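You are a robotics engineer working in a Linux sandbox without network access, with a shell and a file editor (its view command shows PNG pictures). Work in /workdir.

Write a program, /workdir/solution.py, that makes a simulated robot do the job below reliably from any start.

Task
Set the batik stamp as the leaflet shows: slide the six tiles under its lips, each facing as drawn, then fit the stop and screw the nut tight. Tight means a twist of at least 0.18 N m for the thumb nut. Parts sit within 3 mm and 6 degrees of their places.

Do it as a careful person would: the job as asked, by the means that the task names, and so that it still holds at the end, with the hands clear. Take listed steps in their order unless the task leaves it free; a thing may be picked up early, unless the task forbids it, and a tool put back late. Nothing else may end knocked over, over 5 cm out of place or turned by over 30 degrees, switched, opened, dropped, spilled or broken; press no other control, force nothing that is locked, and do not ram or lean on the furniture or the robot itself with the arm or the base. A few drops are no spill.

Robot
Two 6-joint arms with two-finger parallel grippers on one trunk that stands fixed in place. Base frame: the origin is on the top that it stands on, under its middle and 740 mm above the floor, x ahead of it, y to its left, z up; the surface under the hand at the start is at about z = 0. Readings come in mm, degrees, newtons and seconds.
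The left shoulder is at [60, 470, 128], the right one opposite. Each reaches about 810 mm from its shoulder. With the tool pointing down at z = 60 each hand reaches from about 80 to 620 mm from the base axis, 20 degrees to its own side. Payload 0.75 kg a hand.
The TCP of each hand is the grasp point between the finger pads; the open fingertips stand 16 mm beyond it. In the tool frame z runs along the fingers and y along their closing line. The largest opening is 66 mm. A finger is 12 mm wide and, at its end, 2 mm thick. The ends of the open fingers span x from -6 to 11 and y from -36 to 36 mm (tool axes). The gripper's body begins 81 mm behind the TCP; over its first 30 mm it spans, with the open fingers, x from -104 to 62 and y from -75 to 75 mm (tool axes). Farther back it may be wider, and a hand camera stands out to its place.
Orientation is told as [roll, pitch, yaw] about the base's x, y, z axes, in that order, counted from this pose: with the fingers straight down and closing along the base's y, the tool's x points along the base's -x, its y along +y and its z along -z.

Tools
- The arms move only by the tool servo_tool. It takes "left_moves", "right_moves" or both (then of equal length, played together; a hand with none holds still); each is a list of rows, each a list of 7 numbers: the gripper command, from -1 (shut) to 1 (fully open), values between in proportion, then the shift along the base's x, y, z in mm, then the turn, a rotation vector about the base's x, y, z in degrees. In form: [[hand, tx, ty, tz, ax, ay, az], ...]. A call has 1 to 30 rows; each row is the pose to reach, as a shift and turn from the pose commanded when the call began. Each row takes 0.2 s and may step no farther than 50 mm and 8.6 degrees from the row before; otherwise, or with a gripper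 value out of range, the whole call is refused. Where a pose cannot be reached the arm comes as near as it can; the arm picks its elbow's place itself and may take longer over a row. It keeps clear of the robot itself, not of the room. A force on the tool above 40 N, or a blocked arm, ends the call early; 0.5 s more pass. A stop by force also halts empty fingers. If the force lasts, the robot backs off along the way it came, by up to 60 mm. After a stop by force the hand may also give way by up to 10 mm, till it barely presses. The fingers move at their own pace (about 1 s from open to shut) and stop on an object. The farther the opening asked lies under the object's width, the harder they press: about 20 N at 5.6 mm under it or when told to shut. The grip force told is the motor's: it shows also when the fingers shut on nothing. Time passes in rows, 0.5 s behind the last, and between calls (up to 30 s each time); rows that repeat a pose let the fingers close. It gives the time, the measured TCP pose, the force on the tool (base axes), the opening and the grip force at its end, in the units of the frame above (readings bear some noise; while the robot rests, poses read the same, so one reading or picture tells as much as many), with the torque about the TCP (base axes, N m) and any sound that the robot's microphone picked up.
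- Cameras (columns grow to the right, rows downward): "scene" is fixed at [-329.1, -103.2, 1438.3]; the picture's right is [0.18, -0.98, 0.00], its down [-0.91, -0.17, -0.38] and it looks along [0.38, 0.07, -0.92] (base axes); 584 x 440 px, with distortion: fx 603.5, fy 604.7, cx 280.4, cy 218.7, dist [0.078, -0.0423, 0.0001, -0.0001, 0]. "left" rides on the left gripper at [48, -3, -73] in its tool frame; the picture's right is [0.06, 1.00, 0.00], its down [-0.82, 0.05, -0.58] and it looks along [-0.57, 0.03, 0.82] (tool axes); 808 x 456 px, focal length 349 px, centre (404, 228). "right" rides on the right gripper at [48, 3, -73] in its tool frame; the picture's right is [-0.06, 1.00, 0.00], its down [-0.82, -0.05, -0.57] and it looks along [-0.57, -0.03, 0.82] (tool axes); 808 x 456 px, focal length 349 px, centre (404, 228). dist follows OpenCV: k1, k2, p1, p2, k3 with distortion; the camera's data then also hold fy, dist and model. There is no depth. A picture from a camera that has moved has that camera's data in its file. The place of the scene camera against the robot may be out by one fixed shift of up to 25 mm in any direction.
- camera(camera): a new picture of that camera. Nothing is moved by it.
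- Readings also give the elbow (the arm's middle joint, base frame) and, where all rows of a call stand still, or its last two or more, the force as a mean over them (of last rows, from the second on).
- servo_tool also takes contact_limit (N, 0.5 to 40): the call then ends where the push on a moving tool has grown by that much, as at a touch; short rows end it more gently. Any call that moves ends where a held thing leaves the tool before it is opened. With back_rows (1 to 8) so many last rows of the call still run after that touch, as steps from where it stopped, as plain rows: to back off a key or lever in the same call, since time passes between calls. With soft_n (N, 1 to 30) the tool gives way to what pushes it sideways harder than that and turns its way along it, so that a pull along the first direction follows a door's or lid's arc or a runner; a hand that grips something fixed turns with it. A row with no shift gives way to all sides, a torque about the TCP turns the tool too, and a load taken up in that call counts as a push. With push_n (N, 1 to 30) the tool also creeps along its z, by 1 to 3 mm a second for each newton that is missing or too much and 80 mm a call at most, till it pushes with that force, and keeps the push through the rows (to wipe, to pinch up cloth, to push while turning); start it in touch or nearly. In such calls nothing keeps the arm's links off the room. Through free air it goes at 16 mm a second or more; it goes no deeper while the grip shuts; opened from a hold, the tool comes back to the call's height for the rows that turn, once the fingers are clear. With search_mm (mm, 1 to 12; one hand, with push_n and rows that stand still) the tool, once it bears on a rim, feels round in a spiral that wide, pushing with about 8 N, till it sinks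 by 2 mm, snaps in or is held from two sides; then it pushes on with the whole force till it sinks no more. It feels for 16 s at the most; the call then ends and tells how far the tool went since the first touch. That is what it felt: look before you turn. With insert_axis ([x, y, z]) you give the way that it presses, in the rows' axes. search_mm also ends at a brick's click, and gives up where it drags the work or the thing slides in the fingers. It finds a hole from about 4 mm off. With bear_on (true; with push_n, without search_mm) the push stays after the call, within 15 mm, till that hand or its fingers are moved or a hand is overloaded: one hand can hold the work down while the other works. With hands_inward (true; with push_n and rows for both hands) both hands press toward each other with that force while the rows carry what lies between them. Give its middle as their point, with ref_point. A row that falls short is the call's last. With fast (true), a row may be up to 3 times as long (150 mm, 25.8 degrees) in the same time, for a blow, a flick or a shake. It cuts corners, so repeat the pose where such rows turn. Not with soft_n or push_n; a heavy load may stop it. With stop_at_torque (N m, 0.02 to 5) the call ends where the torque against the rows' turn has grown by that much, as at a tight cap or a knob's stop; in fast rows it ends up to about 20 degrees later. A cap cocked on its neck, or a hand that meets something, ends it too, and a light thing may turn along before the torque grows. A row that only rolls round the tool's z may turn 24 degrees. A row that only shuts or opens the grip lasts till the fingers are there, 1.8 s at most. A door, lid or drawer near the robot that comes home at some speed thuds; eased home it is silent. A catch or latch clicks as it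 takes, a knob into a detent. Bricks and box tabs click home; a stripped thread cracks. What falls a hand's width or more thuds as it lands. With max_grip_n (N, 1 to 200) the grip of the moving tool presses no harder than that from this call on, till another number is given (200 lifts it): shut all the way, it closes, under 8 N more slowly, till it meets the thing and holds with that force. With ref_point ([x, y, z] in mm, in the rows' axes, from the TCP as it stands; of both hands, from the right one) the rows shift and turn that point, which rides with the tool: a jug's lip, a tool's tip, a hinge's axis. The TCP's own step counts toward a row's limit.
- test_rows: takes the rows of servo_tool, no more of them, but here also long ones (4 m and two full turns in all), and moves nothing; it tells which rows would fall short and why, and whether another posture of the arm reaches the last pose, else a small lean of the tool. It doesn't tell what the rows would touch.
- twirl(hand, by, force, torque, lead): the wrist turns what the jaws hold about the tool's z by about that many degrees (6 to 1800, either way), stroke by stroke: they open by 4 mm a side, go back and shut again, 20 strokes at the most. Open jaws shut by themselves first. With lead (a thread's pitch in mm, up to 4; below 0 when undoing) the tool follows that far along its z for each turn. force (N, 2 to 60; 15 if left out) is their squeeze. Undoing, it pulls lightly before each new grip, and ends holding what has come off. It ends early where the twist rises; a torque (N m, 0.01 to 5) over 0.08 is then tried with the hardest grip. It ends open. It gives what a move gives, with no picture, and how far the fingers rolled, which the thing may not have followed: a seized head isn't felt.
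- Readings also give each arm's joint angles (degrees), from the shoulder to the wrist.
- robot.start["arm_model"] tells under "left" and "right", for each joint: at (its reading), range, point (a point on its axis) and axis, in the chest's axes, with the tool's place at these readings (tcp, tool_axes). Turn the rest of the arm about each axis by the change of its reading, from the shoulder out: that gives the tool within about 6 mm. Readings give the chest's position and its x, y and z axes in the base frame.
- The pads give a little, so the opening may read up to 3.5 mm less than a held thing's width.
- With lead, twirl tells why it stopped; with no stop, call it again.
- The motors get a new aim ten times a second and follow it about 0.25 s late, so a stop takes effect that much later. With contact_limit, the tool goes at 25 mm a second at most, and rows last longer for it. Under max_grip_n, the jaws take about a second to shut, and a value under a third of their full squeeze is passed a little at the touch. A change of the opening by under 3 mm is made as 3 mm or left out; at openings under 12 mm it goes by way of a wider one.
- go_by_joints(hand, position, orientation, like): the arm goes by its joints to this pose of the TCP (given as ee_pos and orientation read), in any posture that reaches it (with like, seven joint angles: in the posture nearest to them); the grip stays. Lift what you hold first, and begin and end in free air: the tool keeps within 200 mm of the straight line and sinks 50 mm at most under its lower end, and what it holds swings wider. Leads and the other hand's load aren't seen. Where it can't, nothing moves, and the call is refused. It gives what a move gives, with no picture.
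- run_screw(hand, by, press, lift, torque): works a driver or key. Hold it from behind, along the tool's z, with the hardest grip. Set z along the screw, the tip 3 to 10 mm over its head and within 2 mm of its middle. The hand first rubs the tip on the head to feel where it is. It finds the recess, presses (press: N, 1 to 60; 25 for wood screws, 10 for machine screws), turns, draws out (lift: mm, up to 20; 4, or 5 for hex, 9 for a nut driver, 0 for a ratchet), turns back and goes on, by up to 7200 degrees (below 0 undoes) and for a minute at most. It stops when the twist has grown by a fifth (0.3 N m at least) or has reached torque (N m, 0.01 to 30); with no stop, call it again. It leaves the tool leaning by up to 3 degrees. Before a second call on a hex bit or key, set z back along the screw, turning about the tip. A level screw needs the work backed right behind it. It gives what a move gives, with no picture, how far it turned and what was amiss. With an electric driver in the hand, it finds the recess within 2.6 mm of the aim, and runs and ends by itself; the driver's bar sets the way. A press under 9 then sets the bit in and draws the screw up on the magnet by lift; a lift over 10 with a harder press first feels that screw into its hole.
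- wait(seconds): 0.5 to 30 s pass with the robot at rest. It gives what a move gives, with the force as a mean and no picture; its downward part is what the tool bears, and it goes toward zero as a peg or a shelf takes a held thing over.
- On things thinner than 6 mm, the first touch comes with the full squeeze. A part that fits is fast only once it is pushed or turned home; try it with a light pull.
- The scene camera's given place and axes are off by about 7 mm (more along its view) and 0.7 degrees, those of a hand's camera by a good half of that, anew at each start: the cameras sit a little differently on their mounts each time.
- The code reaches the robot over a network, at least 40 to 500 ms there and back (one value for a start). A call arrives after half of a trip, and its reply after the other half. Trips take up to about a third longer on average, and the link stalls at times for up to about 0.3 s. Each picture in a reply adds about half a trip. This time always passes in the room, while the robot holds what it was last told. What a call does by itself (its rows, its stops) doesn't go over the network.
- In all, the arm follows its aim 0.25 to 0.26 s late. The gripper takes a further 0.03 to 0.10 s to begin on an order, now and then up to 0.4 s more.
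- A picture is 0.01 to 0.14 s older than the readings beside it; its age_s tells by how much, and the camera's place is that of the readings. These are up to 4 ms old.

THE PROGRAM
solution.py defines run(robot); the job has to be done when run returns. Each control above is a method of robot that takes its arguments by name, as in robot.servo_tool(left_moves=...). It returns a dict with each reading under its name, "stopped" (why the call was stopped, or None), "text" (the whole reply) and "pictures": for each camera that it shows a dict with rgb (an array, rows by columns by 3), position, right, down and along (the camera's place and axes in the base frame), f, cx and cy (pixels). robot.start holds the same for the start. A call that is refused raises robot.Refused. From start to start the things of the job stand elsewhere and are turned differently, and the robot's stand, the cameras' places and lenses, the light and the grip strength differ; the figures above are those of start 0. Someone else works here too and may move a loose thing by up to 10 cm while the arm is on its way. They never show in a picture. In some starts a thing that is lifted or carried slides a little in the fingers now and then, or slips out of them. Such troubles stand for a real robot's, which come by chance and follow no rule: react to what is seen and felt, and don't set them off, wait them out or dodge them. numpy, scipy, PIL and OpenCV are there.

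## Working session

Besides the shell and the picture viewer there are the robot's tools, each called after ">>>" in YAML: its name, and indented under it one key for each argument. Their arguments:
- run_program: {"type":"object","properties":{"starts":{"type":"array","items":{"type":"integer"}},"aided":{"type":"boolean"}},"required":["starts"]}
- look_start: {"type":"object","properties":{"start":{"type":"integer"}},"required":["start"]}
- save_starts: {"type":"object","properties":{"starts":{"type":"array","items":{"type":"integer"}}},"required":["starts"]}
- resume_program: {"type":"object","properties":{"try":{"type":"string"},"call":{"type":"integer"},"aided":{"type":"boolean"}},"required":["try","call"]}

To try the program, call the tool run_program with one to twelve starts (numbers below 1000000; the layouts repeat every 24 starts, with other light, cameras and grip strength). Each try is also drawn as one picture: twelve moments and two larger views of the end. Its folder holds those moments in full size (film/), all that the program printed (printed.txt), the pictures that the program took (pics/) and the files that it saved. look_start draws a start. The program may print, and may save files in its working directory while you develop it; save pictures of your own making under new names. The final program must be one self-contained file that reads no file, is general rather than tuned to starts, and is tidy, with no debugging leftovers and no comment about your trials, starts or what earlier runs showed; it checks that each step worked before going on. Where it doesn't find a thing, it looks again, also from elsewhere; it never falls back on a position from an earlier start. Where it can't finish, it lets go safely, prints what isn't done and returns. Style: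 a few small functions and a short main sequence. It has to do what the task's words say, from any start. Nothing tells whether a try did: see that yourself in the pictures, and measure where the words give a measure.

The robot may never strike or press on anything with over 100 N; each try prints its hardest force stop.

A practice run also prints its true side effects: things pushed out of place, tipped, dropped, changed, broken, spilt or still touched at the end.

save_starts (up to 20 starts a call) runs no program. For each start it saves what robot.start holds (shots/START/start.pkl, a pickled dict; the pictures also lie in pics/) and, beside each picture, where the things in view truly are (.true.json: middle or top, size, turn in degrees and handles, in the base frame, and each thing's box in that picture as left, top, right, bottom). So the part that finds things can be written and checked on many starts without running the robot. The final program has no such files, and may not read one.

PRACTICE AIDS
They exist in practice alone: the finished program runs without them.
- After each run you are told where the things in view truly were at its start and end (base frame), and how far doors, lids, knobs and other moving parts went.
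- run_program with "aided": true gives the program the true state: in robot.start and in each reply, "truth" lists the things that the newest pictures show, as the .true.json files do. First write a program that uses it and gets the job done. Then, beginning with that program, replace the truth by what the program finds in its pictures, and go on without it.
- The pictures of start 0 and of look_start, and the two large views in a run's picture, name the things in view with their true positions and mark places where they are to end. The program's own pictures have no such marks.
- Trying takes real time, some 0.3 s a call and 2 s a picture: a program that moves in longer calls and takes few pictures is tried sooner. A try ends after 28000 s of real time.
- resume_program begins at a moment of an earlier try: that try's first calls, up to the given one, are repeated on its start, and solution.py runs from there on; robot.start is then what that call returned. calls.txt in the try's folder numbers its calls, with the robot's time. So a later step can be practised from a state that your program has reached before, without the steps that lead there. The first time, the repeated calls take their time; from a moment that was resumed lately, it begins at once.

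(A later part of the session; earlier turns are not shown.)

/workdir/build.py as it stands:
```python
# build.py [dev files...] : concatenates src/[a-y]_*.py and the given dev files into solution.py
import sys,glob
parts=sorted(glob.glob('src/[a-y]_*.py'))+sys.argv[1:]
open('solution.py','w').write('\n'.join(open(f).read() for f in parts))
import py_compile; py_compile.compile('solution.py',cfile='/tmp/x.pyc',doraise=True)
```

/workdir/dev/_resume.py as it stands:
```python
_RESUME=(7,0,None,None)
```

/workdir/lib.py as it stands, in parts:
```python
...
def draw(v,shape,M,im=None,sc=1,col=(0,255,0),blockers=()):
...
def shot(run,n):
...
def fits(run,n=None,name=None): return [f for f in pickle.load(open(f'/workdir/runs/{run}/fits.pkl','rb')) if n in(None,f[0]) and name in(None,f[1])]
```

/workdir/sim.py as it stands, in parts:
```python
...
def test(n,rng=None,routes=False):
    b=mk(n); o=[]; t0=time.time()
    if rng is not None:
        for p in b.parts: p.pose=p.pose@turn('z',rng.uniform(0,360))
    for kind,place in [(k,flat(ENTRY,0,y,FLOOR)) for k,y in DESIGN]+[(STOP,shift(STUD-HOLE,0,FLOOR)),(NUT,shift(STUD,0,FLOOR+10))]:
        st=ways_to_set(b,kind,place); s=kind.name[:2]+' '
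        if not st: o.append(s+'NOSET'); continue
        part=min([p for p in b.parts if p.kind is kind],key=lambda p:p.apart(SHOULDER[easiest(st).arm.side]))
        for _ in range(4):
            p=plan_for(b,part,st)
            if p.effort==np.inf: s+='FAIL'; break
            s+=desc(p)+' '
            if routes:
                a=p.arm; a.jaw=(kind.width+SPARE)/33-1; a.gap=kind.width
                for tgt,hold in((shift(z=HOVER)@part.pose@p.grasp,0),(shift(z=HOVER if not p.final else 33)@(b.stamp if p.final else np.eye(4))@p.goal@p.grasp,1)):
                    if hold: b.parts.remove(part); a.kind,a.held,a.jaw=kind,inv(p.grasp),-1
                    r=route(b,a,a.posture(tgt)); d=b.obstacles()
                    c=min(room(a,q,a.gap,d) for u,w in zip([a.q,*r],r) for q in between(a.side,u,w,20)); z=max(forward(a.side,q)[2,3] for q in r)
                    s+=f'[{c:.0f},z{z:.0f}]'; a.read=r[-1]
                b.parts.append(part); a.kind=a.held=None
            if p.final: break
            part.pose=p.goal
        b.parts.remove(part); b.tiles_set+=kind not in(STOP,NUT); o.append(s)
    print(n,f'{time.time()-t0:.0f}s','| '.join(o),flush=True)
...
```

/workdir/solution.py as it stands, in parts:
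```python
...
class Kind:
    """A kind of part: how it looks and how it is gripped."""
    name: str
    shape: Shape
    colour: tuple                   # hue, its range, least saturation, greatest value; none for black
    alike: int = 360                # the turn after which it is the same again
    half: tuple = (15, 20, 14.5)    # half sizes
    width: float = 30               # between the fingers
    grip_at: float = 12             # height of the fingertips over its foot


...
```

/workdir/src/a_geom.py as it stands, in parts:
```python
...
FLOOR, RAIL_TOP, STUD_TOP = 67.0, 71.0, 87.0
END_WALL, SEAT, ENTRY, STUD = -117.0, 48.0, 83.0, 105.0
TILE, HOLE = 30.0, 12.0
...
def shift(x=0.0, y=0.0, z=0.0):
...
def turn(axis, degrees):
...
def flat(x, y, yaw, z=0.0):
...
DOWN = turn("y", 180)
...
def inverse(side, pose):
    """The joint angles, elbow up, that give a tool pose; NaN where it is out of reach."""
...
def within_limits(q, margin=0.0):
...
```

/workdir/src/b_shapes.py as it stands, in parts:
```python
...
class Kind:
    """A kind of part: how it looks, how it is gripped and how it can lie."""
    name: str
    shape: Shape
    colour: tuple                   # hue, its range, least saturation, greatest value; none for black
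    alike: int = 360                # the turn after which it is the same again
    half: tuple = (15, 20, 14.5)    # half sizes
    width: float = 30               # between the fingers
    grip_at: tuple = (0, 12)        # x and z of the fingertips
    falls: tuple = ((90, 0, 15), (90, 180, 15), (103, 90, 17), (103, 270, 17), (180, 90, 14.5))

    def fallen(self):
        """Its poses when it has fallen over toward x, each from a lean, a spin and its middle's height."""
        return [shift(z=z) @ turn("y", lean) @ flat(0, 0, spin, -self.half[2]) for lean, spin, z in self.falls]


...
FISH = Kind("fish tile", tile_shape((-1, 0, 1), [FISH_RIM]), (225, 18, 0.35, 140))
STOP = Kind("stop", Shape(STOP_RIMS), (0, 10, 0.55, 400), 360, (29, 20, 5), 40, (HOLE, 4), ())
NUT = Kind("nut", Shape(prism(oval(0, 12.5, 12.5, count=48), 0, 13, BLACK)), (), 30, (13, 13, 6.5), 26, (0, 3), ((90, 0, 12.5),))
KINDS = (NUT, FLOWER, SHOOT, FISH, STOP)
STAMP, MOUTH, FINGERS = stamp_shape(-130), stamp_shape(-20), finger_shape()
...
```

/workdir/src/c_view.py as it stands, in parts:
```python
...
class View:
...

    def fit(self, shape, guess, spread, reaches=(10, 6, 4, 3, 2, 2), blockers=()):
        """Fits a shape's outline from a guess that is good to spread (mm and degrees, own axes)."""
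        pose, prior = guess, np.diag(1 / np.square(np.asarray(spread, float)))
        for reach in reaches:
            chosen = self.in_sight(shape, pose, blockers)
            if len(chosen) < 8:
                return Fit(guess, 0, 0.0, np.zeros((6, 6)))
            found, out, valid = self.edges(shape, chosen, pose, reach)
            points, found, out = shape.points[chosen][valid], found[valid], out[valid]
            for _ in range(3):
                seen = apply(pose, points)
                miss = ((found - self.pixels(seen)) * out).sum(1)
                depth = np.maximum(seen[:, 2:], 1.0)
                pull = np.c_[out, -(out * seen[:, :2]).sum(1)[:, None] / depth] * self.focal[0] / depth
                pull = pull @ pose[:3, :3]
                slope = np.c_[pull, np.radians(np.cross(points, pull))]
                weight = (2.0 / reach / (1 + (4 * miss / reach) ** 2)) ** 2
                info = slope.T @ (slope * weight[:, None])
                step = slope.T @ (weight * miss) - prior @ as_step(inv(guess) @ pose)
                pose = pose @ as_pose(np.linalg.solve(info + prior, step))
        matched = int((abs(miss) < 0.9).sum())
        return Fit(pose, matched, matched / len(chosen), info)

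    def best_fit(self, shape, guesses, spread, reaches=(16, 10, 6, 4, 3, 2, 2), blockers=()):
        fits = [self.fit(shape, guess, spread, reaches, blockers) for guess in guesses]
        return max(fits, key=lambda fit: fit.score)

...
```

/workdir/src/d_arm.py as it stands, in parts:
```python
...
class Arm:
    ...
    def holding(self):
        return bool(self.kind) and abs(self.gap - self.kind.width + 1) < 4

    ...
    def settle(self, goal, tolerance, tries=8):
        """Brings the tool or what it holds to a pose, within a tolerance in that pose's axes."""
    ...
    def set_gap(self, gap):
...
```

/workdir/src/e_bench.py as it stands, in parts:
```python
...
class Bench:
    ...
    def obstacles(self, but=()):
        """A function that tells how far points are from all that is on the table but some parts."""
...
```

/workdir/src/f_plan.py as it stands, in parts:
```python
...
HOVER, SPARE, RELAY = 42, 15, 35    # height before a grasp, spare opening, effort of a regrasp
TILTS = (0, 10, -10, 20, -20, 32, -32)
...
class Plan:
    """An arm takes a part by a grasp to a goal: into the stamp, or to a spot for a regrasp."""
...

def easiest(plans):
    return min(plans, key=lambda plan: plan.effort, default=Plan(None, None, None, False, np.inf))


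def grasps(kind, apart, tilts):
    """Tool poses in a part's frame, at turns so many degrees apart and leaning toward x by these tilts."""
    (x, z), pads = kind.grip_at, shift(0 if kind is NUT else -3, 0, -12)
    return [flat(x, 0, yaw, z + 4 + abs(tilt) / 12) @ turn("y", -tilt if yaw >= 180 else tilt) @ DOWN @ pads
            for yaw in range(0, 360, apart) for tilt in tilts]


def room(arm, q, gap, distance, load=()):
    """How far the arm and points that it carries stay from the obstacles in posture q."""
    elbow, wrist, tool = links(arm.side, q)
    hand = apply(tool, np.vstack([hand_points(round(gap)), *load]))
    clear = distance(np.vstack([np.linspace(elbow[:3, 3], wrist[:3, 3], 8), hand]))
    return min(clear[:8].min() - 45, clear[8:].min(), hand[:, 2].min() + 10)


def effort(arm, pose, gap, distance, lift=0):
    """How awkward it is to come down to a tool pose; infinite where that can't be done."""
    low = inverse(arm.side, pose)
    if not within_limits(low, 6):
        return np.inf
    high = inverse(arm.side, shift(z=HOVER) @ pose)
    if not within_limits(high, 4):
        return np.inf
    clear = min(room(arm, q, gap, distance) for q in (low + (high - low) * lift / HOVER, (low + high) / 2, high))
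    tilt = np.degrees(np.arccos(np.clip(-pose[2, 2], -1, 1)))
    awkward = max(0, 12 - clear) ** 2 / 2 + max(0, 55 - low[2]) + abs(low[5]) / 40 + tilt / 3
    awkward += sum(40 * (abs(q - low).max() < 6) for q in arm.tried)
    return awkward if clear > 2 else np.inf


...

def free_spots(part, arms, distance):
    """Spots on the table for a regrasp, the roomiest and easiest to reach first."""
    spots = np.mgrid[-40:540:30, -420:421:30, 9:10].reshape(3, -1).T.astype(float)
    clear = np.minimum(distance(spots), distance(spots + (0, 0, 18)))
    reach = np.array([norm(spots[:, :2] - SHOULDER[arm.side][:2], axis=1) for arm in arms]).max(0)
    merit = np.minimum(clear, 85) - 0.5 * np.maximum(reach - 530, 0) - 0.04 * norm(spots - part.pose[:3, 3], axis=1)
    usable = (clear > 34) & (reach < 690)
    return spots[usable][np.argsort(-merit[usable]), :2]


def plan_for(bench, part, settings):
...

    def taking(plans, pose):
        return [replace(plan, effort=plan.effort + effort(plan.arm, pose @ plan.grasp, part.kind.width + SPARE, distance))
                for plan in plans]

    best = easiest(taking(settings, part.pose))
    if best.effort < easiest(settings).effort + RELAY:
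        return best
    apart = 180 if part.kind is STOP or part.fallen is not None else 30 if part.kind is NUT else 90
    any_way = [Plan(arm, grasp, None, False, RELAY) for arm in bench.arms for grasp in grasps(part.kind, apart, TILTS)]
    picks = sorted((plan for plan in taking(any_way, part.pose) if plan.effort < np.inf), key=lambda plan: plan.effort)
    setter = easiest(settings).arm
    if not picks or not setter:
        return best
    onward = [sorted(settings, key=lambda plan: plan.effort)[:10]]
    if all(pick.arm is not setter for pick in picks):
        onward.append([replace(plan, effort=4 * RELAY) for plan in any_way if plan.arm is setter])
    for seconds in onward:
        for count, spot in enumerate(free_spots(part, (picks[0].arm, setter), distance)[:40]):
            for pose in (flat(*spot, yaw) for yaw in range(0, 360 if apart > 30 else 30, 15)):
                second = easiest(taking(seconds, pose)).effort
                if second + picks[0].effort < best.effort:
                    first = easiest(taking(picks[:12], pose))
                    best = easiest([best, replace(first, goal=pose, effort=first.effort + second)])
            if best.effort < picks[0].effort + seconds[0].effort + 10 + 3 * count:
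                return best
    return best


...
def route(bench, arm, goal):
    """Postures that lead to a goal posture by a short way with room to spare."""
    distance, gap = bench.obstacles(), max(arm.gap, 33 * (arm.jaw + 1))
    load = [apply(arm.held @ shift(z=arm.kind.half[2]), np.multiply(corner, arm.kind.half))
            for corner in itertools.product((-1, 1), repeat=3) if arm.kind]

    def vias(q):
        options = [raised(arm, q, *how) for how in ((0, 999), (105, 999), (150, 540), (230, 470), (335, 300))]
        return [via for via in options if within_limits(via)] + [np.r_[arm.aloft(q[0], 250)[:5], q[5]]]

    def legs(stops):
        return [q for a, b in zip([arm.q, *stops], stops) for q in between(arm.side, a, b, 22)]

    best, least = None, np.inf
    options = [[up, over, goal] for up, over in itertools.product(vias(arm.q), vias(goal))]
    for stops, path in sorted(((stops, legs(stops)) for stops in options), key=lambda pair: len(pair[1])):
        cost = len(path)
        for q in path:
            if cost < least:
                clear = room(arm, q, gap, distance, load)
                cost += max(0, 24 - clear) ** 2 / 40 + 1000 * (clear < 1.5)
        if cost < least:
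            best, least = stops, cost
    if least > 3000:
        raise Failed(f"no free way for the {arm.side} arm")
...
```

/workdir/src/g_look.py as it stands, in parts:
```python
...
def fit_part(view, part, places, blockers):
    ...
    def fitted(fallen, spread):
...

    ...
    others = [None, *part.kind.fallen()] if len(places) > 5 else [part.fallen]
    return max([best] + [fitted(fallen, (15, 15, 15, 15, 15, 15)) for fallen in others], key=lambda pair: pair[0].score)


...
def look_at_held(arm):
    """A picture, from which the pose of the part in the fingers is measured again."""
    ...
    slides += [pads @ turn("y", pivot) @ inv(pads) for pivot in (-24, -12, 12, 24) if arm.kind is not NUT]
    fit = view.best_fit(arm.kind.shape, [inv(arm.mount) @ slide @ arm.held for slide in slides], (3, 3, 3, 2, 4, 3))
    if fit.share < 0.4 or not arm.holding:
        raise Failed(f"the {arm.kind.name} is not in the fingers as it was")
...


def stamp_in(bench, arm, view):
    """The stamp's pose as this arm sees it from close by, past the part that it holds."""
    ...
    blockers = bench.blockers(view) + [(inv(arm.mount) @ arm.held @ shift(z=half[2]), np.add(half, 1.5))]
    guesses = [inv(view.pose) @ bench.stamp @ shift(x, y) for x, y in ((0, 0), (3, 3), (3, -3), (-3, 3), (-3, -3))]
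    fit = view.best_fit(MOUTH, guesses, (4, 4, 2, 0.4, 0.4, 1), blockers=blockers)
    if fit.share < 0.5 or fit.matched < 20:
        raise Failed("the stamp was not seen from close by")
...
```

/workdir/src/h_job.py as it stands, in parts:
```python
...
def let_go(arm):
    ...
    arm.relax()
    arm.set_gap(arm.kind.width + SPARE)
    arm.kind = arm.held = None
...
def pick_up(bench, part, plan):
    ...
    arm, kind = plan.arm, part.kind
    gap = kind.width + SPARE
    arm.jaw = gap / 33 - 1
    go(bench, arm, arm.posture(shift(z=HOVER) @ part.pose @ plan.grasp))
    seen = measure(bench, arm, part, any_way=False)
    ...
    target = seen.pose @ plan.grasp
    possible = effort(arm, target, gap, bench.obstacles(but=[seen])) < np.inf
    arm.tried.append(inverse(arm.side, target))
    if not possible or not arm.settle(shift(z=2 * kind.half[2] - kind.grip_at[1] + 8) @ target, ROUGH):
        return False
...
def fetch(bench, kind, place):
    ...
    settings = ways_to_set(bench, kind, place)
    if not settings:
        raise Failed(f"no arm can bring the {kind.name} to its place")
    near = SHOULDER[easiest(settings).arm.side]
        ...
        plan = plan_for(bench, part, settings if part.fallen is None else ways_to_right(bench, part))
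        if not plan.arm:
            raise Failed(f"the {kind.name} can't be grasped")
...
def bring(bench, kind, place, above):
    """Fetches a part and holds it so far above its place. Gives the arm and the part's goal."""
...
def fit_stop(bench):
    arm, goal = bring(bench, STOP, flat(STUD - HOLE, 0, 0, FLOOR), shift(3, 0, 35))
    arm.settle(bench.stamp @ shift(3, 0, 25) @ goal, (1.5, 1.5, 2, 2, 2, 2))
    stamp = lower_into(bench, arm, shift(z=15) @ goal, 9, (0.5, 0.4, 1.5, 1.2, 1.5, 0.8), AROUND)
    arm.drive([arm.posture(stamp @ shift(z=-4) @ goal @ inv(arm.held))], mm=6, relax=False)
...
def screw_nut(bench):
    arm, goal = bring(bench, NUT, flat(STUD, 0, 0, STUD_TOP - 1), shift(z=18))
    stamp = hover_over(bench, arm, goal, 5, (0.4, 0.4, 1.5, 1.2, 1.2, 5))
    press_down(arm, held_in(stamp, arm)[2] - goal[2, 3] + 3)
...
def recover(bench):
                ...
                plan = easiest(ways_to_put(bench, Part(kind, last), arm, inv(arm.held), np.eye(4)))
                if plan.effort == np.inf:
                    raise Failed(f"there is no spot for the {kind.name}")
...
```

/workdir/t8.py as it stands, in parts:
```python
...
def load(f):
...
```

```bash
cd /workdir && python - <<'E'
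s=open('src/g_look.py').read()
a='''    return max([best] + [fitted(fallen, (15, 15, 15, 15, 15, 15)) for fallen in others], key=lambda pair: pair[0].score)
'''
b='''    other = max((fitted(fallen, [15] * 6) for fallen in others), key=lambda pair: pair[0].score)
    return other if other[0].score > 1.3 * best[0].score else best
'''
assert a in s; open('src/g_look.py','w').write(s.replace(a,b))
E
cat > ed.py <<'E'
def sub(f,*pairs):
    s=open(f).read()
    for a,b in zip(pairs[::2],pairs[1::2]):
        assert a in s,(f,a); s=s.replace(a,b)
    open(f,'w').write(s)
def tail(f,start,new,end=None):
    s=open(f).read(); a=s.index(start); b=s.index(end,a) if end else len(s); open(f,'w').write(s[:a]+new+s[b:])
E
export OMP_NUM_THREADS=1; (python sim.py r $(seq 0 11) > v/sim_a.txt 2>&1 &); python sim.py r $(seq 12 23) > v/sim_b.txt 2>&1; sleep 20; cat v/sim_a.txt v/sim_b.txt | grep -cE "FAIL|NOSET|Error"; cat v/sim_a.txt v/sim_b.txt | grep -E "FAIL|NOSET|Error|^(2|4|5) " | cut -c1-700; cat v/sim_a.txt v/sim_b.txt | grep -oE "\[-?[0-9]+,z" | tr -d '[,z' | sort -n | head -20 | tr '\n' ' '; wc -l v/sim_?.txt; python build.py dev/_resume.py dev/trace.py
```

```text
2
2 32s sh l>(-40,120)t32:79 [25,z230][33,z335]l:7 [15,z105][22,z335]| fl l:26 [25,z150][22,z150]| fi l:27 [17,z105][17,z150]| fi r>(470,0)t20:116 [25,z335][38,z150]lt20:56 [24,z150][23,z230]| fl r>(500,0)t20:211 [25,z105][44,z105]l>(530,300)t32:85 [25,z230][51,z72]l:28 [25,z105][22,z150]| sh r>(500,0)t32:116 [25,z105][38,z72]lt20:57 [25,z150][24,z150]| st l:8 [26,z150][24,z150]| nu l:1 [17,z61][28,z150]
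4 4s sh rt10:22 [25,z70][32,z150]| fl rt10:32 [23,z105][22,z150]| fi r:21 [25,z150][21,z150]| fi lt10:35 [19,z105][22,z150]| fl l:22 [25,z150][22,z150]| sh rt10:33 [18,z335][22,z335]| st lt10:15 [19,z335][24,z335]| nu l:1 [18,z61][28,z150]
5 4s sh l>(260,0):39 [25,z70][26,z335]r:1 [25,z335][31,z150]| fl r:24 [25,z150][22,z230]| fi r:33 [25,z150][21,z230]| fi r:25 [25,z150][22,z230]| fl rt10:33 [21,z150][23,z150]| sh rt20:52 [25,z150][24,z150]| st rt10:20 [19,z150][24,z230]| nu r:3 [21,z150][28,z150]
7 2s sh lt10:13 [25,z71][33,z335]| fl r:22 [25,z70][22,z150]| fi r:22 [23,z105][22,z150]| fi rt10:40 [25,z150][23,z150]| fl l:30 [25,z230][21,z230]| sh l:30 [25,z150][21,z150]| st FAIL| nu r:1 [32,z150][28,z150]
22 3s sh r:2 [25,z335][31,z150]| fl r:23 [22,z70][22,z150]| fi r:24 [15,z105][16,z150]| fi l:31 [25,z70][21,z150]| fl l:29 [25,z150][21,z150]| sh l:33 [25,z150][21,z150]| st FAIL| nu r:1 [24,z105][20,z150]
8 9 9 9 10 10 10 11 11 12 12 12 12 12 13 13 13 14 14 14   10 v/sim_a.txt
  12 v/sim_b.txt
  22 total
```

>>> resume_program:
  try: "009_start53"
  call: 219

```text
start 53: the program ran to its end; ended at 1368 s after 406 calls; force stops 0; side effects: none; picture: runs/014_start53/film.png
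truly, at the start (base frame, mm): shoot tile middle [133.0, 163.0, 15.0], turned 64.0 degrees; flower tile middle [10.0, -146.0, 15.0], turned -166.0 degrees; fish tile middle [287.0, -103.0, 15.0], turned -51.0 degrees; fish tile middle [285.0, -230.0, 15.0], turned 160.0 degrees; flower tile middle [96.0, 103.0, 15.0], turned 60.0 degrees; shoot tile middle [-34.0, 152.0, 15.0], turned 157.0 degrees; end stop middle [32.0, -320.0, 5.0], turned 68.0 degrees; thumb nut middle [68.0, -160.0, 7.0], turned 23.0 degrees; stamp back middle [140.0, -100.0, 49.0], turned -90.0 degrees; leaflet middle [444.0, -149.0, 133.0], turned -85.0 degrees
truly, at the end (base frame, mm): shoot tile middle [140.0, -162.0, 89.0], turned 90.0 degrees; flower tile middle [140.0, -33.0, 83.0], turned -90.0 degrees; fish tile middle [140.0, -93.0, 86.0], turned 90.0 degrees; fish tile middle [140.0, -63.0, 85.0], turned -90.0 degrees; flower tile middle [140.0, -123.0, 88.0], turned 90.0 degrees; shoot tile middle [140.0, -3.0, 82.0], turned -90.0 degrees; end stop middle [56.0, -174.0, 5.0], turned -105.0 degrees; thumb nut middle [27.0, -126.0, 7.0], turned 87.0 degrees; stamp back middle [140.0, -106.0, 56.0], turned -90.0 degrees; leaflet middle [444.0, -149.0, 133.0], turned -85.0 degrees
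fit_stop: the stamp was not seen from close by
fit_stop: the stop is not in the fingers as it was
fit_stop: the right arm did not get there (it fell short)
fit_stop: the right arm did not get there (it fell short)
fit_stop: the stop could not be picked up
fit_stop: the stop could not be picked up
fit_stop: the stop could not be picked up
fit_stop: the stop could not be picked up
fit_stop did not work
```

```bash
cd /workdir && grep -n "fit_stop" runs/014_start53/trace.txt | head -4; awk '/CKPT 7/{f=1} f' runs/014_start53/trace.txt | grep -v " move " | head -90 | cut -c1-210
```

```text
33: 40   491  fit_stop 
66: 64   542  fit_stop 
204:149   691  fit_stop 
212:155   704  fit_stop 
 40   491  CKPT 7
 40   491  fit_stop 
 42   495     fit stop <fit 141 0.95> [-1.0  3.8 -5.9  0.1  0.1 66.8]
 42   495    = measure <stop [  14.6 -321.8   -2.1] 66>
 42   495   = find <stop [  14.6 -321.8   -2.1] 66>
 42   495   = plan_for <right g[  17.0    0.0   20.1   -0.0 -170.0   -0.0] to [93.0  0.0 67.0  0.0  0.0  0.0] True 20>
 44   499     fit stop <fit 130 0.97> [ 1.3 -6.2  1.7  0.0 -0.2 -1.2]
 44   499    = measure <stop [  20.5 -323.2   -0.2] 65>
 46   503    = settle True [-0.2  0.9  0.4 -0.1 -0.8  0.2]
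 48   507    = settle True [-0.1 -0.5 -0.6 -0.1  0.2  0.3]
 49   509    = set_gap F[-0.3  1.2  1.7] gap 39.2
 50   511   = pick_up True
 53   519    fit stop <fit 138 1.00> [ 1.1 -0.6  1.3  1.9 -0.7  0.5]
 53   519   = look_at_held [-12.6  -0.0 -22.0   1.6 -11.0   0.8]
 53   519    fit mouth <fit 0 0.00> [ 0.0  0.0  0.0  0.0 -0.0 -0.0]
 53   519   stamp_in RAISED Failed('the stamp was not seen from close by')
 53   519  recover 
 56   524   put_down  right [ -10.0 -240.0    0.0    0.0    0.0  120.0]
 60   536    = settle True [-0.3  1.0  0.6 -0.2 -0.8 -0.1]
 61   538    let_go right
 63   540     = set_gap F[-1.3  2.3  0.2] gap 55.2
 64   542  fit_stop 
 66   545     fit stop <fit 130 0.94> [  0.5   2.5   0.9   0.1   0.0 120.6]
 66   545    = measure <stop [ -15.9 -238.0    0.6] 121>
 66   545   = find <stop [ -15.9 -238.0    0.6] 121>
 66   545   = plan_for <right g[  7.0   0.0  20.1 179.3  -0.0  15.7] to [93.0  0.0 67.0  0.0  0.0  0.0] True 16>
 69   553     fit stop <fit 129 0.86> [-1.5 -2.4  0.7  0.1 -0.3 -0.2]
 69   553    = measure <stop [ -13.1 -237.7    1.0] 121>
 70   556    = settle True [-2.0  1.8 -1.7 -0.4 -0.0  0.1]
 71   558    = settle True [-1.2 -1.2 -0.2  0.2 -0.2 -0.1]
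 72   560    = set_gap F[ 1.0 -0.1 -0.9] gap 39.2
 73   562   = pick_up True
 76   570    fit stop <fit 138 0.91> [-3.2  0.6  1.7  0.9 -1.9  1.4]
 76   570   = look_at_held [  12.0    0.1  -16.8   12.0   -2.0 -177.9]
 76   570    fit mouth <fit 54 0.68> [ 3.0  8.5 -0.1 -0.1  0.1 -1.7]
 76   570   = stamp_in held at [ 85.3  -7.7 113.7   0.7  -1.3   3.4]
 78   574   = settle True [ 0.5 -0.7 -1.9  0.4 -0.6  0.3]
 79   576   = settle True [ 0.7 -0.8  1.7  1.0 -0.6 -1.1]
 79   576   lower_into  right [93.0  0.0 82.0  0.0  0.0  0.0] 9 (0.5, 0.4, 1.5, 1.2, 1.5, 0.8) [(0, 0), (1, 0), (-1, 0), (0, 0.8), (0, -0.8), (2, 0), (-2, 
 80   578    hover_over  right [93.0  0.0 82.0  0.0  0.0  0.0] 9 (0.5, 0.4, 1.5, 1.2, 1.5, 0.8)
 81   578      fit stop <fit 119 0.78> [-1.4  0.2  1.1 -0.3  3.0 -1.0]
 81   578     = look_at_held [  13.3   -0.0  -15.5   16.8   -1.3 -178.5]
 81   578      fit mouth <fit 43 0.86> [-3.0  0.7  3.7  0.0  0.0 -0.3]
 81   578     = stamp_in held at [98.4 -0.4 87.7 -0.2  4.1 -0.9]
 89   593     = settle False [-1.5  0.6 -0.4 -0.5  0.7  0.1]
 90   593      fit stop <fit 122 0.80> [ 7.4  0.2  0.1 -0.6 -2.7 -1.9]
 90   593     = look_at_held [  6.0  -0.3 -16.7 -12.6   0.1 178.5]
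 90   593      fit mouth <fit 53 1.00> [-3.0  0.6  2.4  0.0  0.1 -0.0]
 90   593     = stamp_in held at [98.2  0.7 90.8 -0.8 -0.6 -2.1]
 98   608     = settle False [ 0.3  1.6  0.1 -0.4 -0.9 -0.5]
 99   608      fit stop <fit 119 0.79> [ 6.4  0.0  0.5 -0.5 -1.5  0.4]
 99   608     = look_at_held [ -0.4  -0.2 -17.1 -10.3  -0.7 179.0]
 99   608      fit mouth <fit 53 1.00> [-3.0  0.3  1.6  0.0  0.1 -0.1]
 99   608     = stamp_in held at [98.7  1.9 91.7 -0.7 -0.7 -0.0]
107   624     = settle True [ 0.0  0.3  0.0 -0.7 -0.6 -0.2]
108   624      fit stop <fit 136 0.91> [ 5.9 -0.2  0.7 -0.0 -1.7 -1.0]
108   624     = look_at_held [ -6.4   0.0 -17.1  -7.7  -0.8 178.2]
108   624      fit mouth <fit 53 1.00> [-3.0  0.3  0.9  0.0  0.1  0.1]
108   624     = stamp_in held at [98.1  0.2 91.6 -0.4 -0.6 -1.4]
109   626     = settle True [ 0.1  0.4  0.2 -0.4 -0.7  0.2]
110   626      fit stop <fit 148 0.97> [ 6.5 -0.1  1.2 -0.4 -1.4 -0.1]
110   626     = look_at_held [-13.0   0.3 -16.5  -5.6  -1.4 178.1]
110   626      fit mouth <fit 54 1.00> [-3.0  0.1  0.7  0.0  0.2  0.1]
110   626     = stamp_in held at [98.6  0.8 92.0 -0.5 -0.4  0.2]
118   642     = settle False [-0.6 -1.6  0.8  0.4 -0.6  0.4]
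118   642    = held_in [91.2 -1.4 91.4  0.7  1.0  0.4] F[  1.8 -17.9   1.7] gap 38.9
119   644    = press_down 13.4 F[  1.1 -20.0  18.4] gap 38.9
120   644     fit stop <fit 66 0.57> [4.4 0.1 1.4 0.1 7.3 0.0]
120   644    = look_at_held [-17.5   0.3 -15.4 -16.8  -1.1 177.4]
120   644     fit mouth <fit 52 1.00> [-3.0 -0.2  0.5  0.0  0.2  0.0]
120   644    = stamp_in held at [94.6 -0.8 88.0  0.4  7.6  0.6]
120   644    = held_in [94.6 -0.8 88.0  0.4  7.6  0.6] F[  1.1 -20.0  18.4] gap 38.9
121   646    hover_over  right [94.0  0.0 82.0  0.0  0.0  0.0] 9 (0.5, 0.4, 1.5, 1.2, 1.5, 0.8)
122   646      fit stop <fit 96 0.93> [ 5.0 -0.0  0.1 -0.5  0.6  0.0]
122   646     = look_at_held [-22.4   0.5 -16.1 -17.8  -1.8 177.4]
122   646      fit mouth <fit 59 0.98> [-3.0 -0.3 -0.2  0.0  0.2  0.1]
122   646     = stamp_in held at [99.4 -0.9 91.1 -0.4  2.4  0.9]
130   661     = settle False [ 0.0 -0.6  0.5  0.4 -0.0  0.5]
131   661      fit stop <fit 87 0.92> [ 5.0 -1.0  1.9  0.2 -2.2 -2.9]
131   661     = look_at_held [-27.6   1.7 -15.3 -14.1  -1.9 174.8]
131   661      fit mouth <fit 58 1.00> [-3.0 -0.1 -0.3  0.0  0.2  0.2]
131   661     = stamp_in held at [98.3 -1.7 92.5  0.8 -0.6 -2.4]
139   677     = settle False [ 1.0 -0.3  1.0 -0.0 -1.0 -0.2]
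140   677      fit stop <fit 23 0.28> [ 1.3 -0.3 -2.2  0.0  1.3  0.4]
140   677     look_at_held RAISED Failed('the stop is not in the fingers as it was')
140   677  recover 
143   682   look_for_dropped  stop [ 136.2 -181.6   90.7]
145   684     fit stop <fit 43 0.45> [   4.4   -7.4   -1.6    0.0    0.1 -105.1]
145   684     fit stop <fit 45 0.47> [   3.7   -6.4   -4.0    5.0    1.6 -106.7]
145   684    = measure None
```

```bash
cd /workdir && cat > ov.py <<'E'
# ov.py RUN scale cols calls... : pictures with the last fits of each call drawn in
from lib import *
import sys
run,sc,cols=sys.argv[1],float(sys.argv[2]),int(sys.argv[3]); ims=[]
SH={'stamp':STAMP,'mouth':MOUTH,'fingers':FINGERS,**{k.name:k.shape for k in KINDS}}
for n in map(int,sys.argv[4:]):
    v=shot(run,n); im=np.clip(255*(np.clip(v.rgb[...,::-1],0,255)/255)**.85,0,255).astype('u1').copy()
    last={f[1]:f for f in fits(run,n)}
    for name,f in last.items():
        if name in SH: draw(v,SH[name],f[2],im,col=(0,255,0) if name in('stamp','mouth') else (255,255,0),blockers=f[3])
    im=im[:,130:680]; im=cv2.resize(im,None,fx=sc,fy=sc,interpolation=cv2.INTER_CUBIC); cv2.putText(im,str(n),(5,18),0,.6,(0,0,255),2); ims.append(im)
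while len(ims)%cols: ims.append(0*ims[0])
cv2.imwrite('v/a.png',np.vstack([np.hstack(ims[k:k+cols]) for k in range(0,len(ims),cols)]))
E
python ov.py 014_start53 1 3 53 76 81 99 120 145
```

```text
(no output)
```

View /workdir/v/a.png

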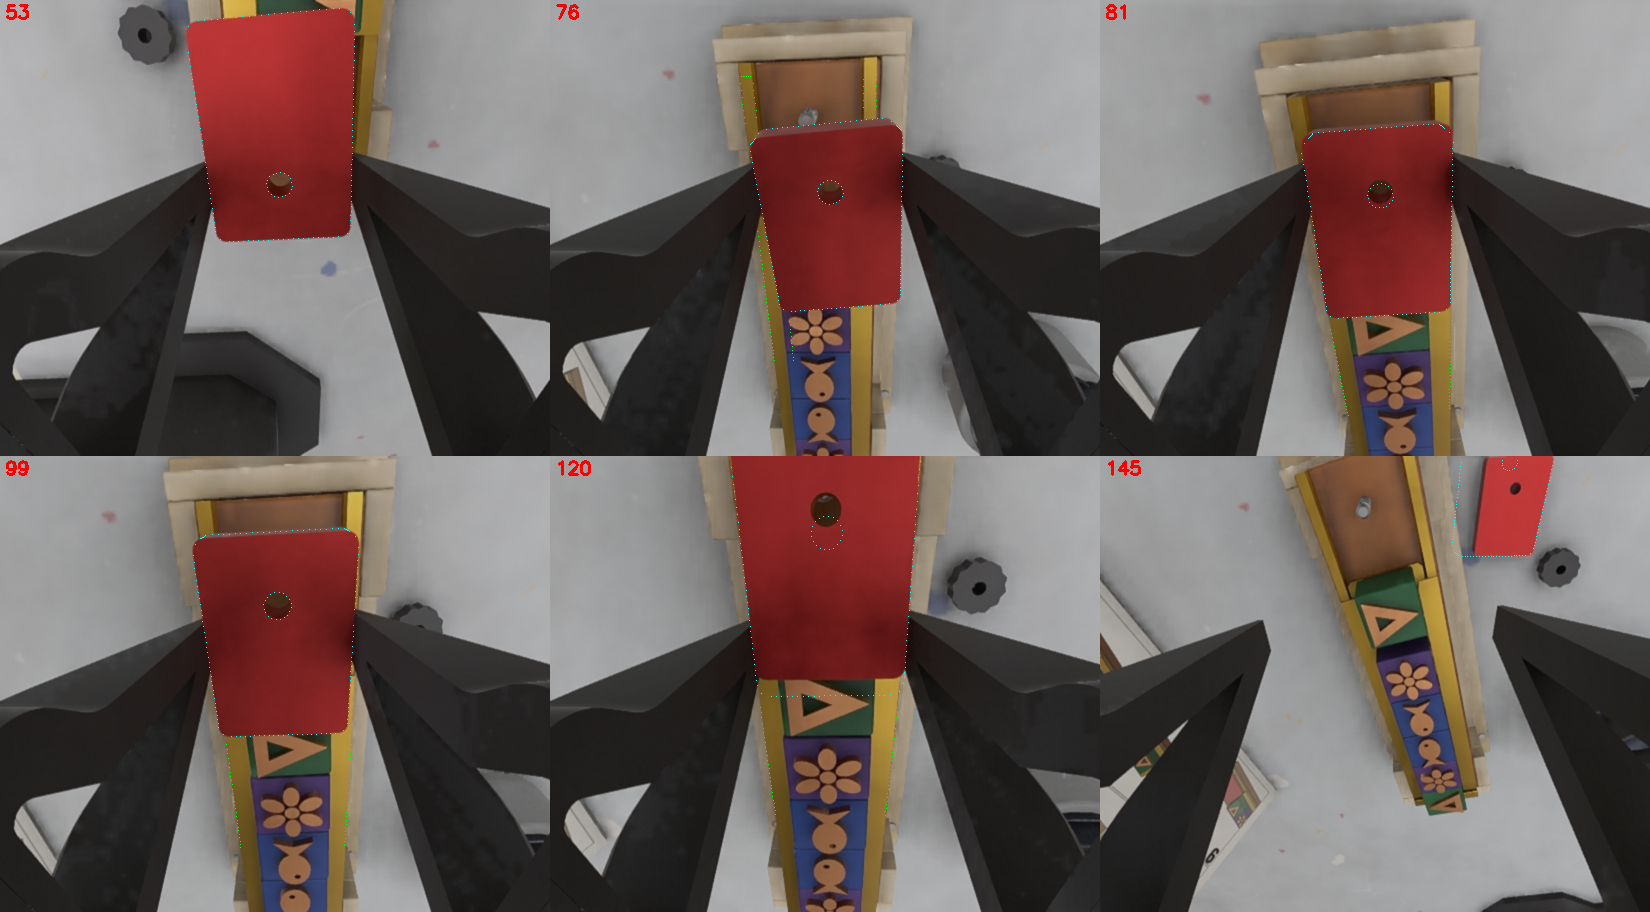

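```bash
cd /workdir && awk '$1>=146 && $1<=200' runs/014_start53/trace.txt | sed 's/play.*//' | cut -c1-170 | head -64; python - <<'E'
import pickle
L=pickle.load(open('layouts.pkl','rb'))
for n in (7,22): print([x for x in L[n] if x[0] in('stop','stamp')])
E
tail -3 v/sim_a.txt | cut -c1-300
```

```text
146   687    move 1 [-12.06   5.43  -3.06   0.75  -1.60   0.50] short [-0.28  0.29  0.52  0.10 -0.21 -0.19] 
147   687     fit stop <fit 3 0.02> [ -0.4  -1.8  -0.1  -0.0  -0.0 151.4]
147   687     fit stop <fit 3 0.02> [ -0.3  -4.6  -0.7  -0.0  -1.1 150.9]
147   687    = measure None
148   691    move 1 [ 23.68  -2.01  14.02   0.00 -11.39  -0.19] short [ 0.41  0.31 -0.77  0.11  0.05  0.65] 
149   691     fit stop <fit 95 0.83> [   1.7    2.4   -2.0    0.1    0.2 -105.7]
149   691    = measure <stop [  50.6 -168.3   -2.0] -106>
149   691  fit_stop 
150   694    move 1 [ 4.44  2.74 -2.98  0.06 -0.17  0.70] short [ 0.28 -0.38  0.85  0.09 -0.18  0.50] 
151   694     fit stop <fit 92 0.95> [  -0.3    2.0    1.4    0.0    0.1 -105.7]
151   694    = measure <stop [  50.5 -169.5   -0.5] -106>
151   694   = find <stop [  50.5 -169.5   -0.5] -106>
151   694   = plan_for <right g[ 15.0   0.0  20.0   0.0 180.0   0.0] to [93.0  0.0 67.0  0.0  0.0  0.0] True inf>
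153   702   pick_up RAISED Failed('the right arm did not get there (it fell short)')
153   702  recover 
155   704  fit_stop 
157   711   find RAISED Failed('the right arm did not get there (it fell short)')
157   711  recover 
159   713  fit_stop 
160   715    move 1 [-0.49 -3.49  4.35  0.46 -5.45 -0.65] short [ 0.31 -0.59 -0.64 -0.23  0.42  0.14] 
161   715     fit stop <fit 94 0.90> [   0.4    2.6   -1.0    0.0    0.1 -105.8]
161   715    = measure <stop [  50.6 -169.3   -1.5] -106>
161   715   = find <stop [  50.6 -169.3   -1.5] -106>
161   715   = plan_for <right g[ 15.0   0.0  20.0   0.0 180.0   0.0] to [93.0  0.0 67.0  0.0  0.0  0.0] True inf>
163   724    move 2 [ 0.00  4.60  4.73  0.00 -9.33  0.00] short [ 0.88 -1.65  2.17 -1.02 -4.22  1.53] 
164   724     fit stop <fit 81 0.99> [ 1.0  0.0  0.5 -0.1 -0.0  0.0]
164   724    = measure <stop [  50.4 -170.4   -1.0] -106>
164   724   = pick_up False
166   732    move 2 [ -0.13  -0.47  -1.46  -0.85  -1.80 162.68] short [-0.79  0.75 -0.30  1.35  2.25 -1.71] 
167   732     fit stop <fit 92 0.90> [  -0.9    2.9   -0.2   -0.0    0.1 -105.7]
167   732    = measure <stop [  50.1 -169.1   -1.1] -106>
167   732   = find <stop [  50.1 -169.1   -1.1] -106>
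167   732   = plan_for <right g[ 15.0   0.0  20.0   0.0 180.0   0.0] to [93.0  0.0 67.0  0.0  0.0  0.0] True inf>
169   740    move 2 [ 0.00  4.56  4.70  0.00 -9.25  0.00] short [ 0.49 -0.22  0.22 -1.27 -1.16  1.94] 
170   740     fit stop <fit 80 0.99> [ 1.2  0.7  0.4 -0.1 -0.0 -0.0]
170   740    = measure <stop [  50.5 -170.4   -0.7] -106>
170   740   = pick_up False
172   748    move 2 [ -0.65   1.11  -3.16  -1.01   0.86 162.92] short [-0.56  0.31 -0.32  1.43  1.70 -1.29] 
173   748     fit stop <fit 86 0.92> [  -0.3    2.5   -0.3    0.0    0.1 -105.7]
173   748    = measure <stop [  50.4 -169.3   -1.0] -106>
173   748   = find <stop [  50.4 -169.3   -1.0] -106>
173   748   = plan_for <right g[ 15.0   0.0  20.0   0.0 180.0   0.0] to [93.0  0.0 67.0  0.0  0.0  0.0] True inf>
175   756    move 2 [ 0.00  4.54  4.69  0.00 -9.23  0.00] short [ 0.80 -0.48  0.16 -1.43 -0.19  1.95] 
176   756     fit stop <fit 82 0.92> [ 1.2  0.2  0.4 -0.1 -0.0 -0.1]
176   756    = measure <stop [  50.3 -170.5   -0.6] -106>
176   756   = pick_up False
178   764    move 2 [ -0.27   1.09  -3.15  -1.18   1.54 163.00] short [-0.51  0.49  0.17  1.45  0.62 -1.78] 
179   764     fit stop <fit 95 0.94> [  -0.0    2.5   -0.5    0.0    0.1 -105.7]
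179   764    = measure <stop [  50.4 -169.1   -1.1] -106>
179   764   = find <stop [  50.4 -169.1   -1.1] -106>
179   764   = plan_for <right g[ 15.0   0.0  20.0   0.0 180.0   0.0] to [93.0  0.0 67.0  0.0  0.0  0.0] True inf>
181   773    move 2 [ 0.00  4.56  4.70 -0.00 -9.25  0.00] short [ 0.59  0.22 -0.28 -1.50 -1.07  2.16] 
182   773     fit stop <fit 77 0.97> [ 1.2  0.7  0.5 -0.1 -0.0 -0.0]
182   773    = measure <stop [  50.7 -170.5   -0.6] -106>
182   773   = pick_up False
184   781    move 2 [ -0.49   1.56  -3.67  -1.27   0.86 163.33] short [-0.79 -0.22  0.36  1.45  1.03 -1.67] 
185   781     fit stop <fit 92 0.93> [   0.6    2.6   -0.2    0.0    0.1 -105.7]
185   781    = measure <stop [  50.4 -169.4   -0.7] -106>
185   781   = find <stop [  50.4 -169.4   -0.7] -106>
185   781   = plan_for <right g[ 15.0   0.0  20.0   0.0 180.0   0.0] to [93.0  0.0 67.0  0.0  0.0  0.0] True inf>
187   789    move 2 [ 0.00  4.51  4.66  0.00 -9.17  0.00] short [ 0.62 -0.30 -0.23 -1.41 -0.31  2.03] 
188   789     fit stop <fit 79 0.99> [ 0.9  0.9  0.3 -0.1 -0.0 -0.1]
188   789    = measure <stop [  51.0 -170.5   -0.4] -106>
188   789   = pick_up False
[('stamp', 140.0, 0.0, -90.0), ('stop', 156.0, -350.0, 148.0)]
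[('stamp', 140.0, 0.0, -90.0), ('stop', 221.0, -117.0, 122.0)]
9 5s sh l>(50,90)t10:69 [25,z70][18,z70]rt10:22 [18,z70][19,z128]| fl rt20:65 [23,z150][23,z150]| fi r:25 [25,z150][22,z150]| fi l>(80,120):72 [18,z105][20,z150]rt10:34 [24,z150][23,z150]| fl r:25 [25,z150][22,z150]| sh l>(260,30):59 [25,z70][32,z70]r:23 [25,z150][22,z150]| st rt10:23 [20,z150][24,z
10 4s sh rt20:22 [25,z335][32,z150]| fl r:24 [25,z150][22,z150]| fi r:26 [20,z105][22,z230]| fi r>(260,-30)t10:69 [24,z150][24,z70]r:24 [24,z70][22,z150]| fl l>(260,0):59 [25,z105][43,z70]r:23 [25,z150][22,z150]| sh l>(260,0):61 [25,z70][32,z70]r:24 [25,z150][22,z150]| st rt10:13 [23,z150][24,z150]|
11 3s sh r>(80,-240):39 [25,z335][41,z150]r:2 [25,z70][31,z150]| fl r:23 [20,z70][22,z150]| fi r:25 [25,z150][22,z150]| fi lt20:45 [25,z72][22,z230]| fl lt20:56 [19,z150][21,z150]| sh l:32 [25,z150][21,z150]| st rt10:22 [29,z150][24,z150]| nu r:2 [11,z150][25,z150]
```

```bash
cd /workdir && python - <<'E'
from ed import *
sub('src/c_view.py','''    def fit(self, shape, guess, spread, reaches=(10, 6, 4, 3, 2, 2), blockers=()):
        """Fits a shape's outline from a guess that is good to spread (mm and degrees, own axes)."""
        pose, prior = guess, np.diag(1 / np.square(np.asarray(spread, float)))
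''','''    def fit(self, shape, pose, guess, spread, reaches, blockers):
        """Fits a shape's outline from a pose on. The guess is good to spread (mm and degrees, own axes)."""
        prior = np.diag(1 / np.square(np.asarray(spread, float)))
''','''    def best_fit(self, shape, guesses, spread, reaches=(16, 10, 6, 4, 3, 2, 2), blockers=()):
        fits = [self.fit(shape, guess, spread, reaches, blockers) for guess in guesses]
''','''    def best_fit(self, shape, guesses, spread, reaches=(16, 10, 6, 4, 3, 2, 2), blockers=(), anchored=False):
        """The best fit from several guesses. Anchored, what the picture leaves open stays as in the first."""
        fits = [self.fit(shape, guess, guesses[0] if anchored else guess, spread, reaches, blockers) for guess in guesses]
''')
sub('src/g_look.py','''    fit = view.best_fit(arm.kind.shape, [inv(arm.mount) @ slide @ arm.held for slide in slides], (3, 3, 3, 2, 4, 3))
''','''    guesses = [inv(arm.mount) @ slide @ arm.held for slide in slides]
    fit = view.best_fit(arm.kind.shape, guesses, (4, 3, 3, 2, 8, 3), anchored=True)
''','''for x, y in ((0, 0), (3, 3), (3, -3), (-3, 3), (-3, -3))]
    fit = view.best_fit(MOUTH, guesses, (4, 4, 2, 0.4, 0.4, 1), blockers=blockers)
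''','''for x in (0, 6, -6) for y in (0, 5, -5)]
    fit = view.best_fit(MOUTH, guesses, (4, 4, 2, 0.4, 0.4, 1), blockers=blockers, anchored=True)
''')
sub('src/b_shapes.py','''    grip_at: tuple = (0, 12)        # x and z of the fingertips
''','''    grip_at: float = 12             # height of the fingertips over its foot
''','40, (HOLE, 4), ())','40, 4, ())','26, (0, 3), ((90','26, 3, ((90','''    def fallen(self):''','''    def span(self, grasp):
        """Its width between the fingers of a tool at this pose in its frame."""
        return 2 * self.half[0] if abs(grasp[0, 1]) > 0.7 else self.width

    def fallen(self):''')
sub('src/d_arm.py','abs(self.gap - self.kind.width + 1) < 4','abs(self.gap - self.kind.span(inv(self.held)) + 1) < 4')
tail('src/f_plan.py','def easiest','''NO_PLAN = Plan(None, None, None, False, np.inf)


def easiest(plans):
    return min([NO_PLAN, *plans], key=lambda plan: plan.effort)


def grasps(kind, yaws, tilts, places=(0,)):
    """Tool poses in a part's frame: at places along its x, turned by yaws, leaning by tilts."""
    pads = shift(0 if kind is NUT else -3, 0, -12)
    return [flat(x * (yaw % 180 == 0), 0, yaw, kind.grip_at + 4 + abs(tilt) / 12)
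            @ turn("y", -tilt if yaw >= 180 else tilt) @ DOWN @ pads
            for x in places for yaw in yaws for tilt in tilts]


def opening(kind, grasp):
    return min(66, kind.span(grasp) + SPARE)


''','def room')
tail('src/f_plan.py','def effort','''def effort(arm, kind, pose, grasp, distance, lift=0):
    """How awkward it is to come down to a part's pose with a grasp; infinite where that can't be done."""
    low = inverse(arm.side, pose @ grasp)
    if not within_limits(low, 6):
        return np.inf
    high = inverse(arm.side, shift(z=HOVER) @ pose @ grasp)
    if not within_limits(high, 4):
        return np.inf
    way = (low + (high - low) * lift / HOVER, (low + high) / 2, high)
    clear = min(room(arm, q, opening(kind, grasp), distance) for q in way)
    tilt = np.degrees(np.arccos(np.clip(-(pose @ grasp)[2, 2], -1, 1)))
    awkward = max(0, 12 - clear) ** 2 / 2 + max(0, 55 - low[2]) + abs(low[5]) / 40 + tilt / 3
    awkward += sum(40 * (abs(q - low).max() < 6) for q in arm.tried)
    return awkward if clear > 2 else np.inf


def ways_to_set(bench, kind, place):
    """The arms and grasps with which a part can be brought to its place in the stamp.

    The fingers close across the channel. The stop and the nut hide the stud, so for them the
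    camera has to be on the side where it sees the ends of the rails.
    """
    distance, plans = bench.obstacles(but=bench.parts), []
    across = {NUT: grasps(kind, [180], [0]), STOP: grasps(kind, [180], TILTS[:5], (HOLE, HOLE / 2))}
    for arm, grasp in itertools.product(bench.arms, across.get(kind, grasps(kind, (0, 180), TILTS[:5]))):
        for yaw in range(0, 360, kind.alike):
            goal = place @ turn("z", yaw * (kind is not NUT))
            turned = turn("z", yaw * (kind is NUT)) @ grasp
            path = [goal] if kind in (STOP, NUT) else [goal, shift(SEAT - ENTRY + 6) @ goal]
            cost = max(effort(arm, kind, bench.stamp @ at, grasp, distance, 14) for at in path)
            plans.append(Plan(arm, turned, goal @ grasp @ inv(turned), True, 2 * cost))
    return plans


def ways_to_put(bench, part, arm, grasp, lean):
    """The plans by which an arm with this grasp can put a part on the table, leaning so."""
    distance = bench.obstacles(but=[part])
    goals = [flat(*spot, yaw) @ lean for spot in free_spots(part, [arm], distance)[:24:2] for yaw in range(0, 360, 30)]
    return [Plan(arm, grasp, goal, False, effort(arm, part.kind, goal, grasp, distance) + count / 30)
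            for count, goal in enumerate(goals)]


def ways_to_right(bench, part):
    """The arms and grasps with which a fallen part can be tipped most of the way back."""
    tipped = shift(-part.kind.half[2]) @ turn("y", -70) @ shift(part.kind.half[2])
    return [easiest(ways_to_put(bench, part, arm, grasp, tipped))
            for arm in bench.arms for grasp in grasps(part.kind, (0, 180), (25, 35, 45))]


''','def free_spots')
sub('src/f_plan.py','effort(plan.arm, pose @ plan.grasp, part.kind.width + SPARE, distance)','effort(plan.arm, part.kind, pose, plan.grasp, distance)',
'''    apart = 180 if part.kind is STOP or part.fallen is not None else 30 if part.kind is NUT else 90
    any_way = [Plan(arm, grasp, None, False, RELAY) for arm in bench.arms for grasp in grasps(part.kind, apart, TILTS)]
''','''    apart = 180 if part.fallen is not None else 30 if part.kind is NUT else 90
    loose = grasps(part.kind, range(0, 360, apart), TILTS, (0, HOLE, -HOLE) if part.kind is STOP else (0,))
    any_way = [Plan(arm, grasp, None, False, RELAY) for arm in bench.arms for grasp in loose]
''','''        for q in path:
            if cost < least:
                clear = room(arm, q, gap, distance, load)
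                cost += max(0, 24 - clear) ** 2 / 40 + 1000 * (clear < 1.5)
''','''        for count, q in enumerate(path):
            if cost < least:
                clear = room(arm, q, gap, distance, load)
                cost += max(0, 24 - clear) ** 2 / 40 if clear > 1 else 100 if count < 2 else np.inf
''','    if least > 3000:','    if not best:','picks[:12]','picks[:16]')
sub('src/h_job.py','arm.set_gap(arm.kind.width + SPARE)','arm.set_gap(opening(arm.kind, inv(arm.held)))',
'''    gap = kind.width + SPARE
    arm.jaw = gap / 33 - 1
''','''    arm.jaw = opening(kind, plan.grasp) / 33 - 1
''','effort(arm, target, gap, bench','effort(arm, kind, seen.pose, plan.grasp, bench','kind.grip_at[1]','kind.grip_at',
'''    if not settings:
''','''    if easiest(settings) is NO_PLAN:
''','        if not plan.arm:','        if plan is NO_PLAN:','if plan.effort == np.inf:','if plan is NO_PLAN:',
'''    arm, goal = bring(bench, STOP, flat(STUD - HOLE, 0, 0, FLOOR), shift(3, 0, 35))
    arm.settle(bench.stamp @ shift(3, 0, 25) @ goal, (1.5, 1.5, 2, 2, 2, 2))
''','''    arm, goal = bring(bench, STOP, flat(STUD - HOLE, 0, 0, FLOOR), shift(-22, 0, 38))
    stamp = stamp_in(bench, arm, look_at_held(arm))
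    for height in (35, 25):
        arm.settle(stamp @ shift(3, 0, height) @ goal, (1.5, 1.5, 2, 2, 2, 2))
''','''STUD_TOP - 1), shift(z=18))
''','''STUD_TOP - 1), shift(-16, 0, 20))
    stamp = stamp_in(bench, arm, look_at_held(arm))
''')
sub('sim.py',"if not st:","if easiest(st) is NO_PLAN:","(kind.width+SPARE)/33-1","opening(kind,p.grasp)/33-1")
E
export OMP_NUM_THREADS=1; (python sim.py r $(seq 0 11) > v/sim_a.txt 2>&1 &); python sim.py r $(seq 12 23) > v/sim_b.txt 2>&1; sleep 45; cat v/sim_a.txt v/sim_b.txt | grep -E "FAIL|NOSET|Error" | cut -c1-700; cat v/sim_a.txt v/sim_b.txt | sed -E 's/\[[^]]*\]//g; s/ .*\| st/ st/' | tr '\n' ';'
```

```text
0 st r:2 | nu r:4 ;1 st rt20:25 | nu r:2 ;2 st l:8 | nu l:2 ;3 st r:3 | nu r:1 ;4 st l:9 | nu l:1 ;5 st r>(-10,-270)t10:48 r:4 | nu r:3 ;6 st rt20:35 | nu r:1 ;7 st r>(200,-330)t20:52 r:2 | nu r:1 ;8 st r:2 | nu r:1 ;9 st rt10:23 | nu r:1 ;10 st rt10:13 | nu r:17 ;11 st rt10:15 | nu r:2 ;12 st r:2 | nu r:1 ;13 st r:6 | nu r:3 ;14 st r>(80,-240):41 r:2 | nu r:13 ;15 st r:2 | nu r:1 ;16 st r:3 | nu r:2 ;17 st r:5 | nu r:1 ;18 st r:5 | nu r:1 ;19 st rt10:15 | nu r:1 ;20 st r:2 | nu r:1 ;21 st r:3 | nu r:2 ;22 st r>(200,-240)t20:66 r:4 | nu r:1 ;23 st r>(-10,-270)t10:49 r:4 | nu r:1 ;
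```

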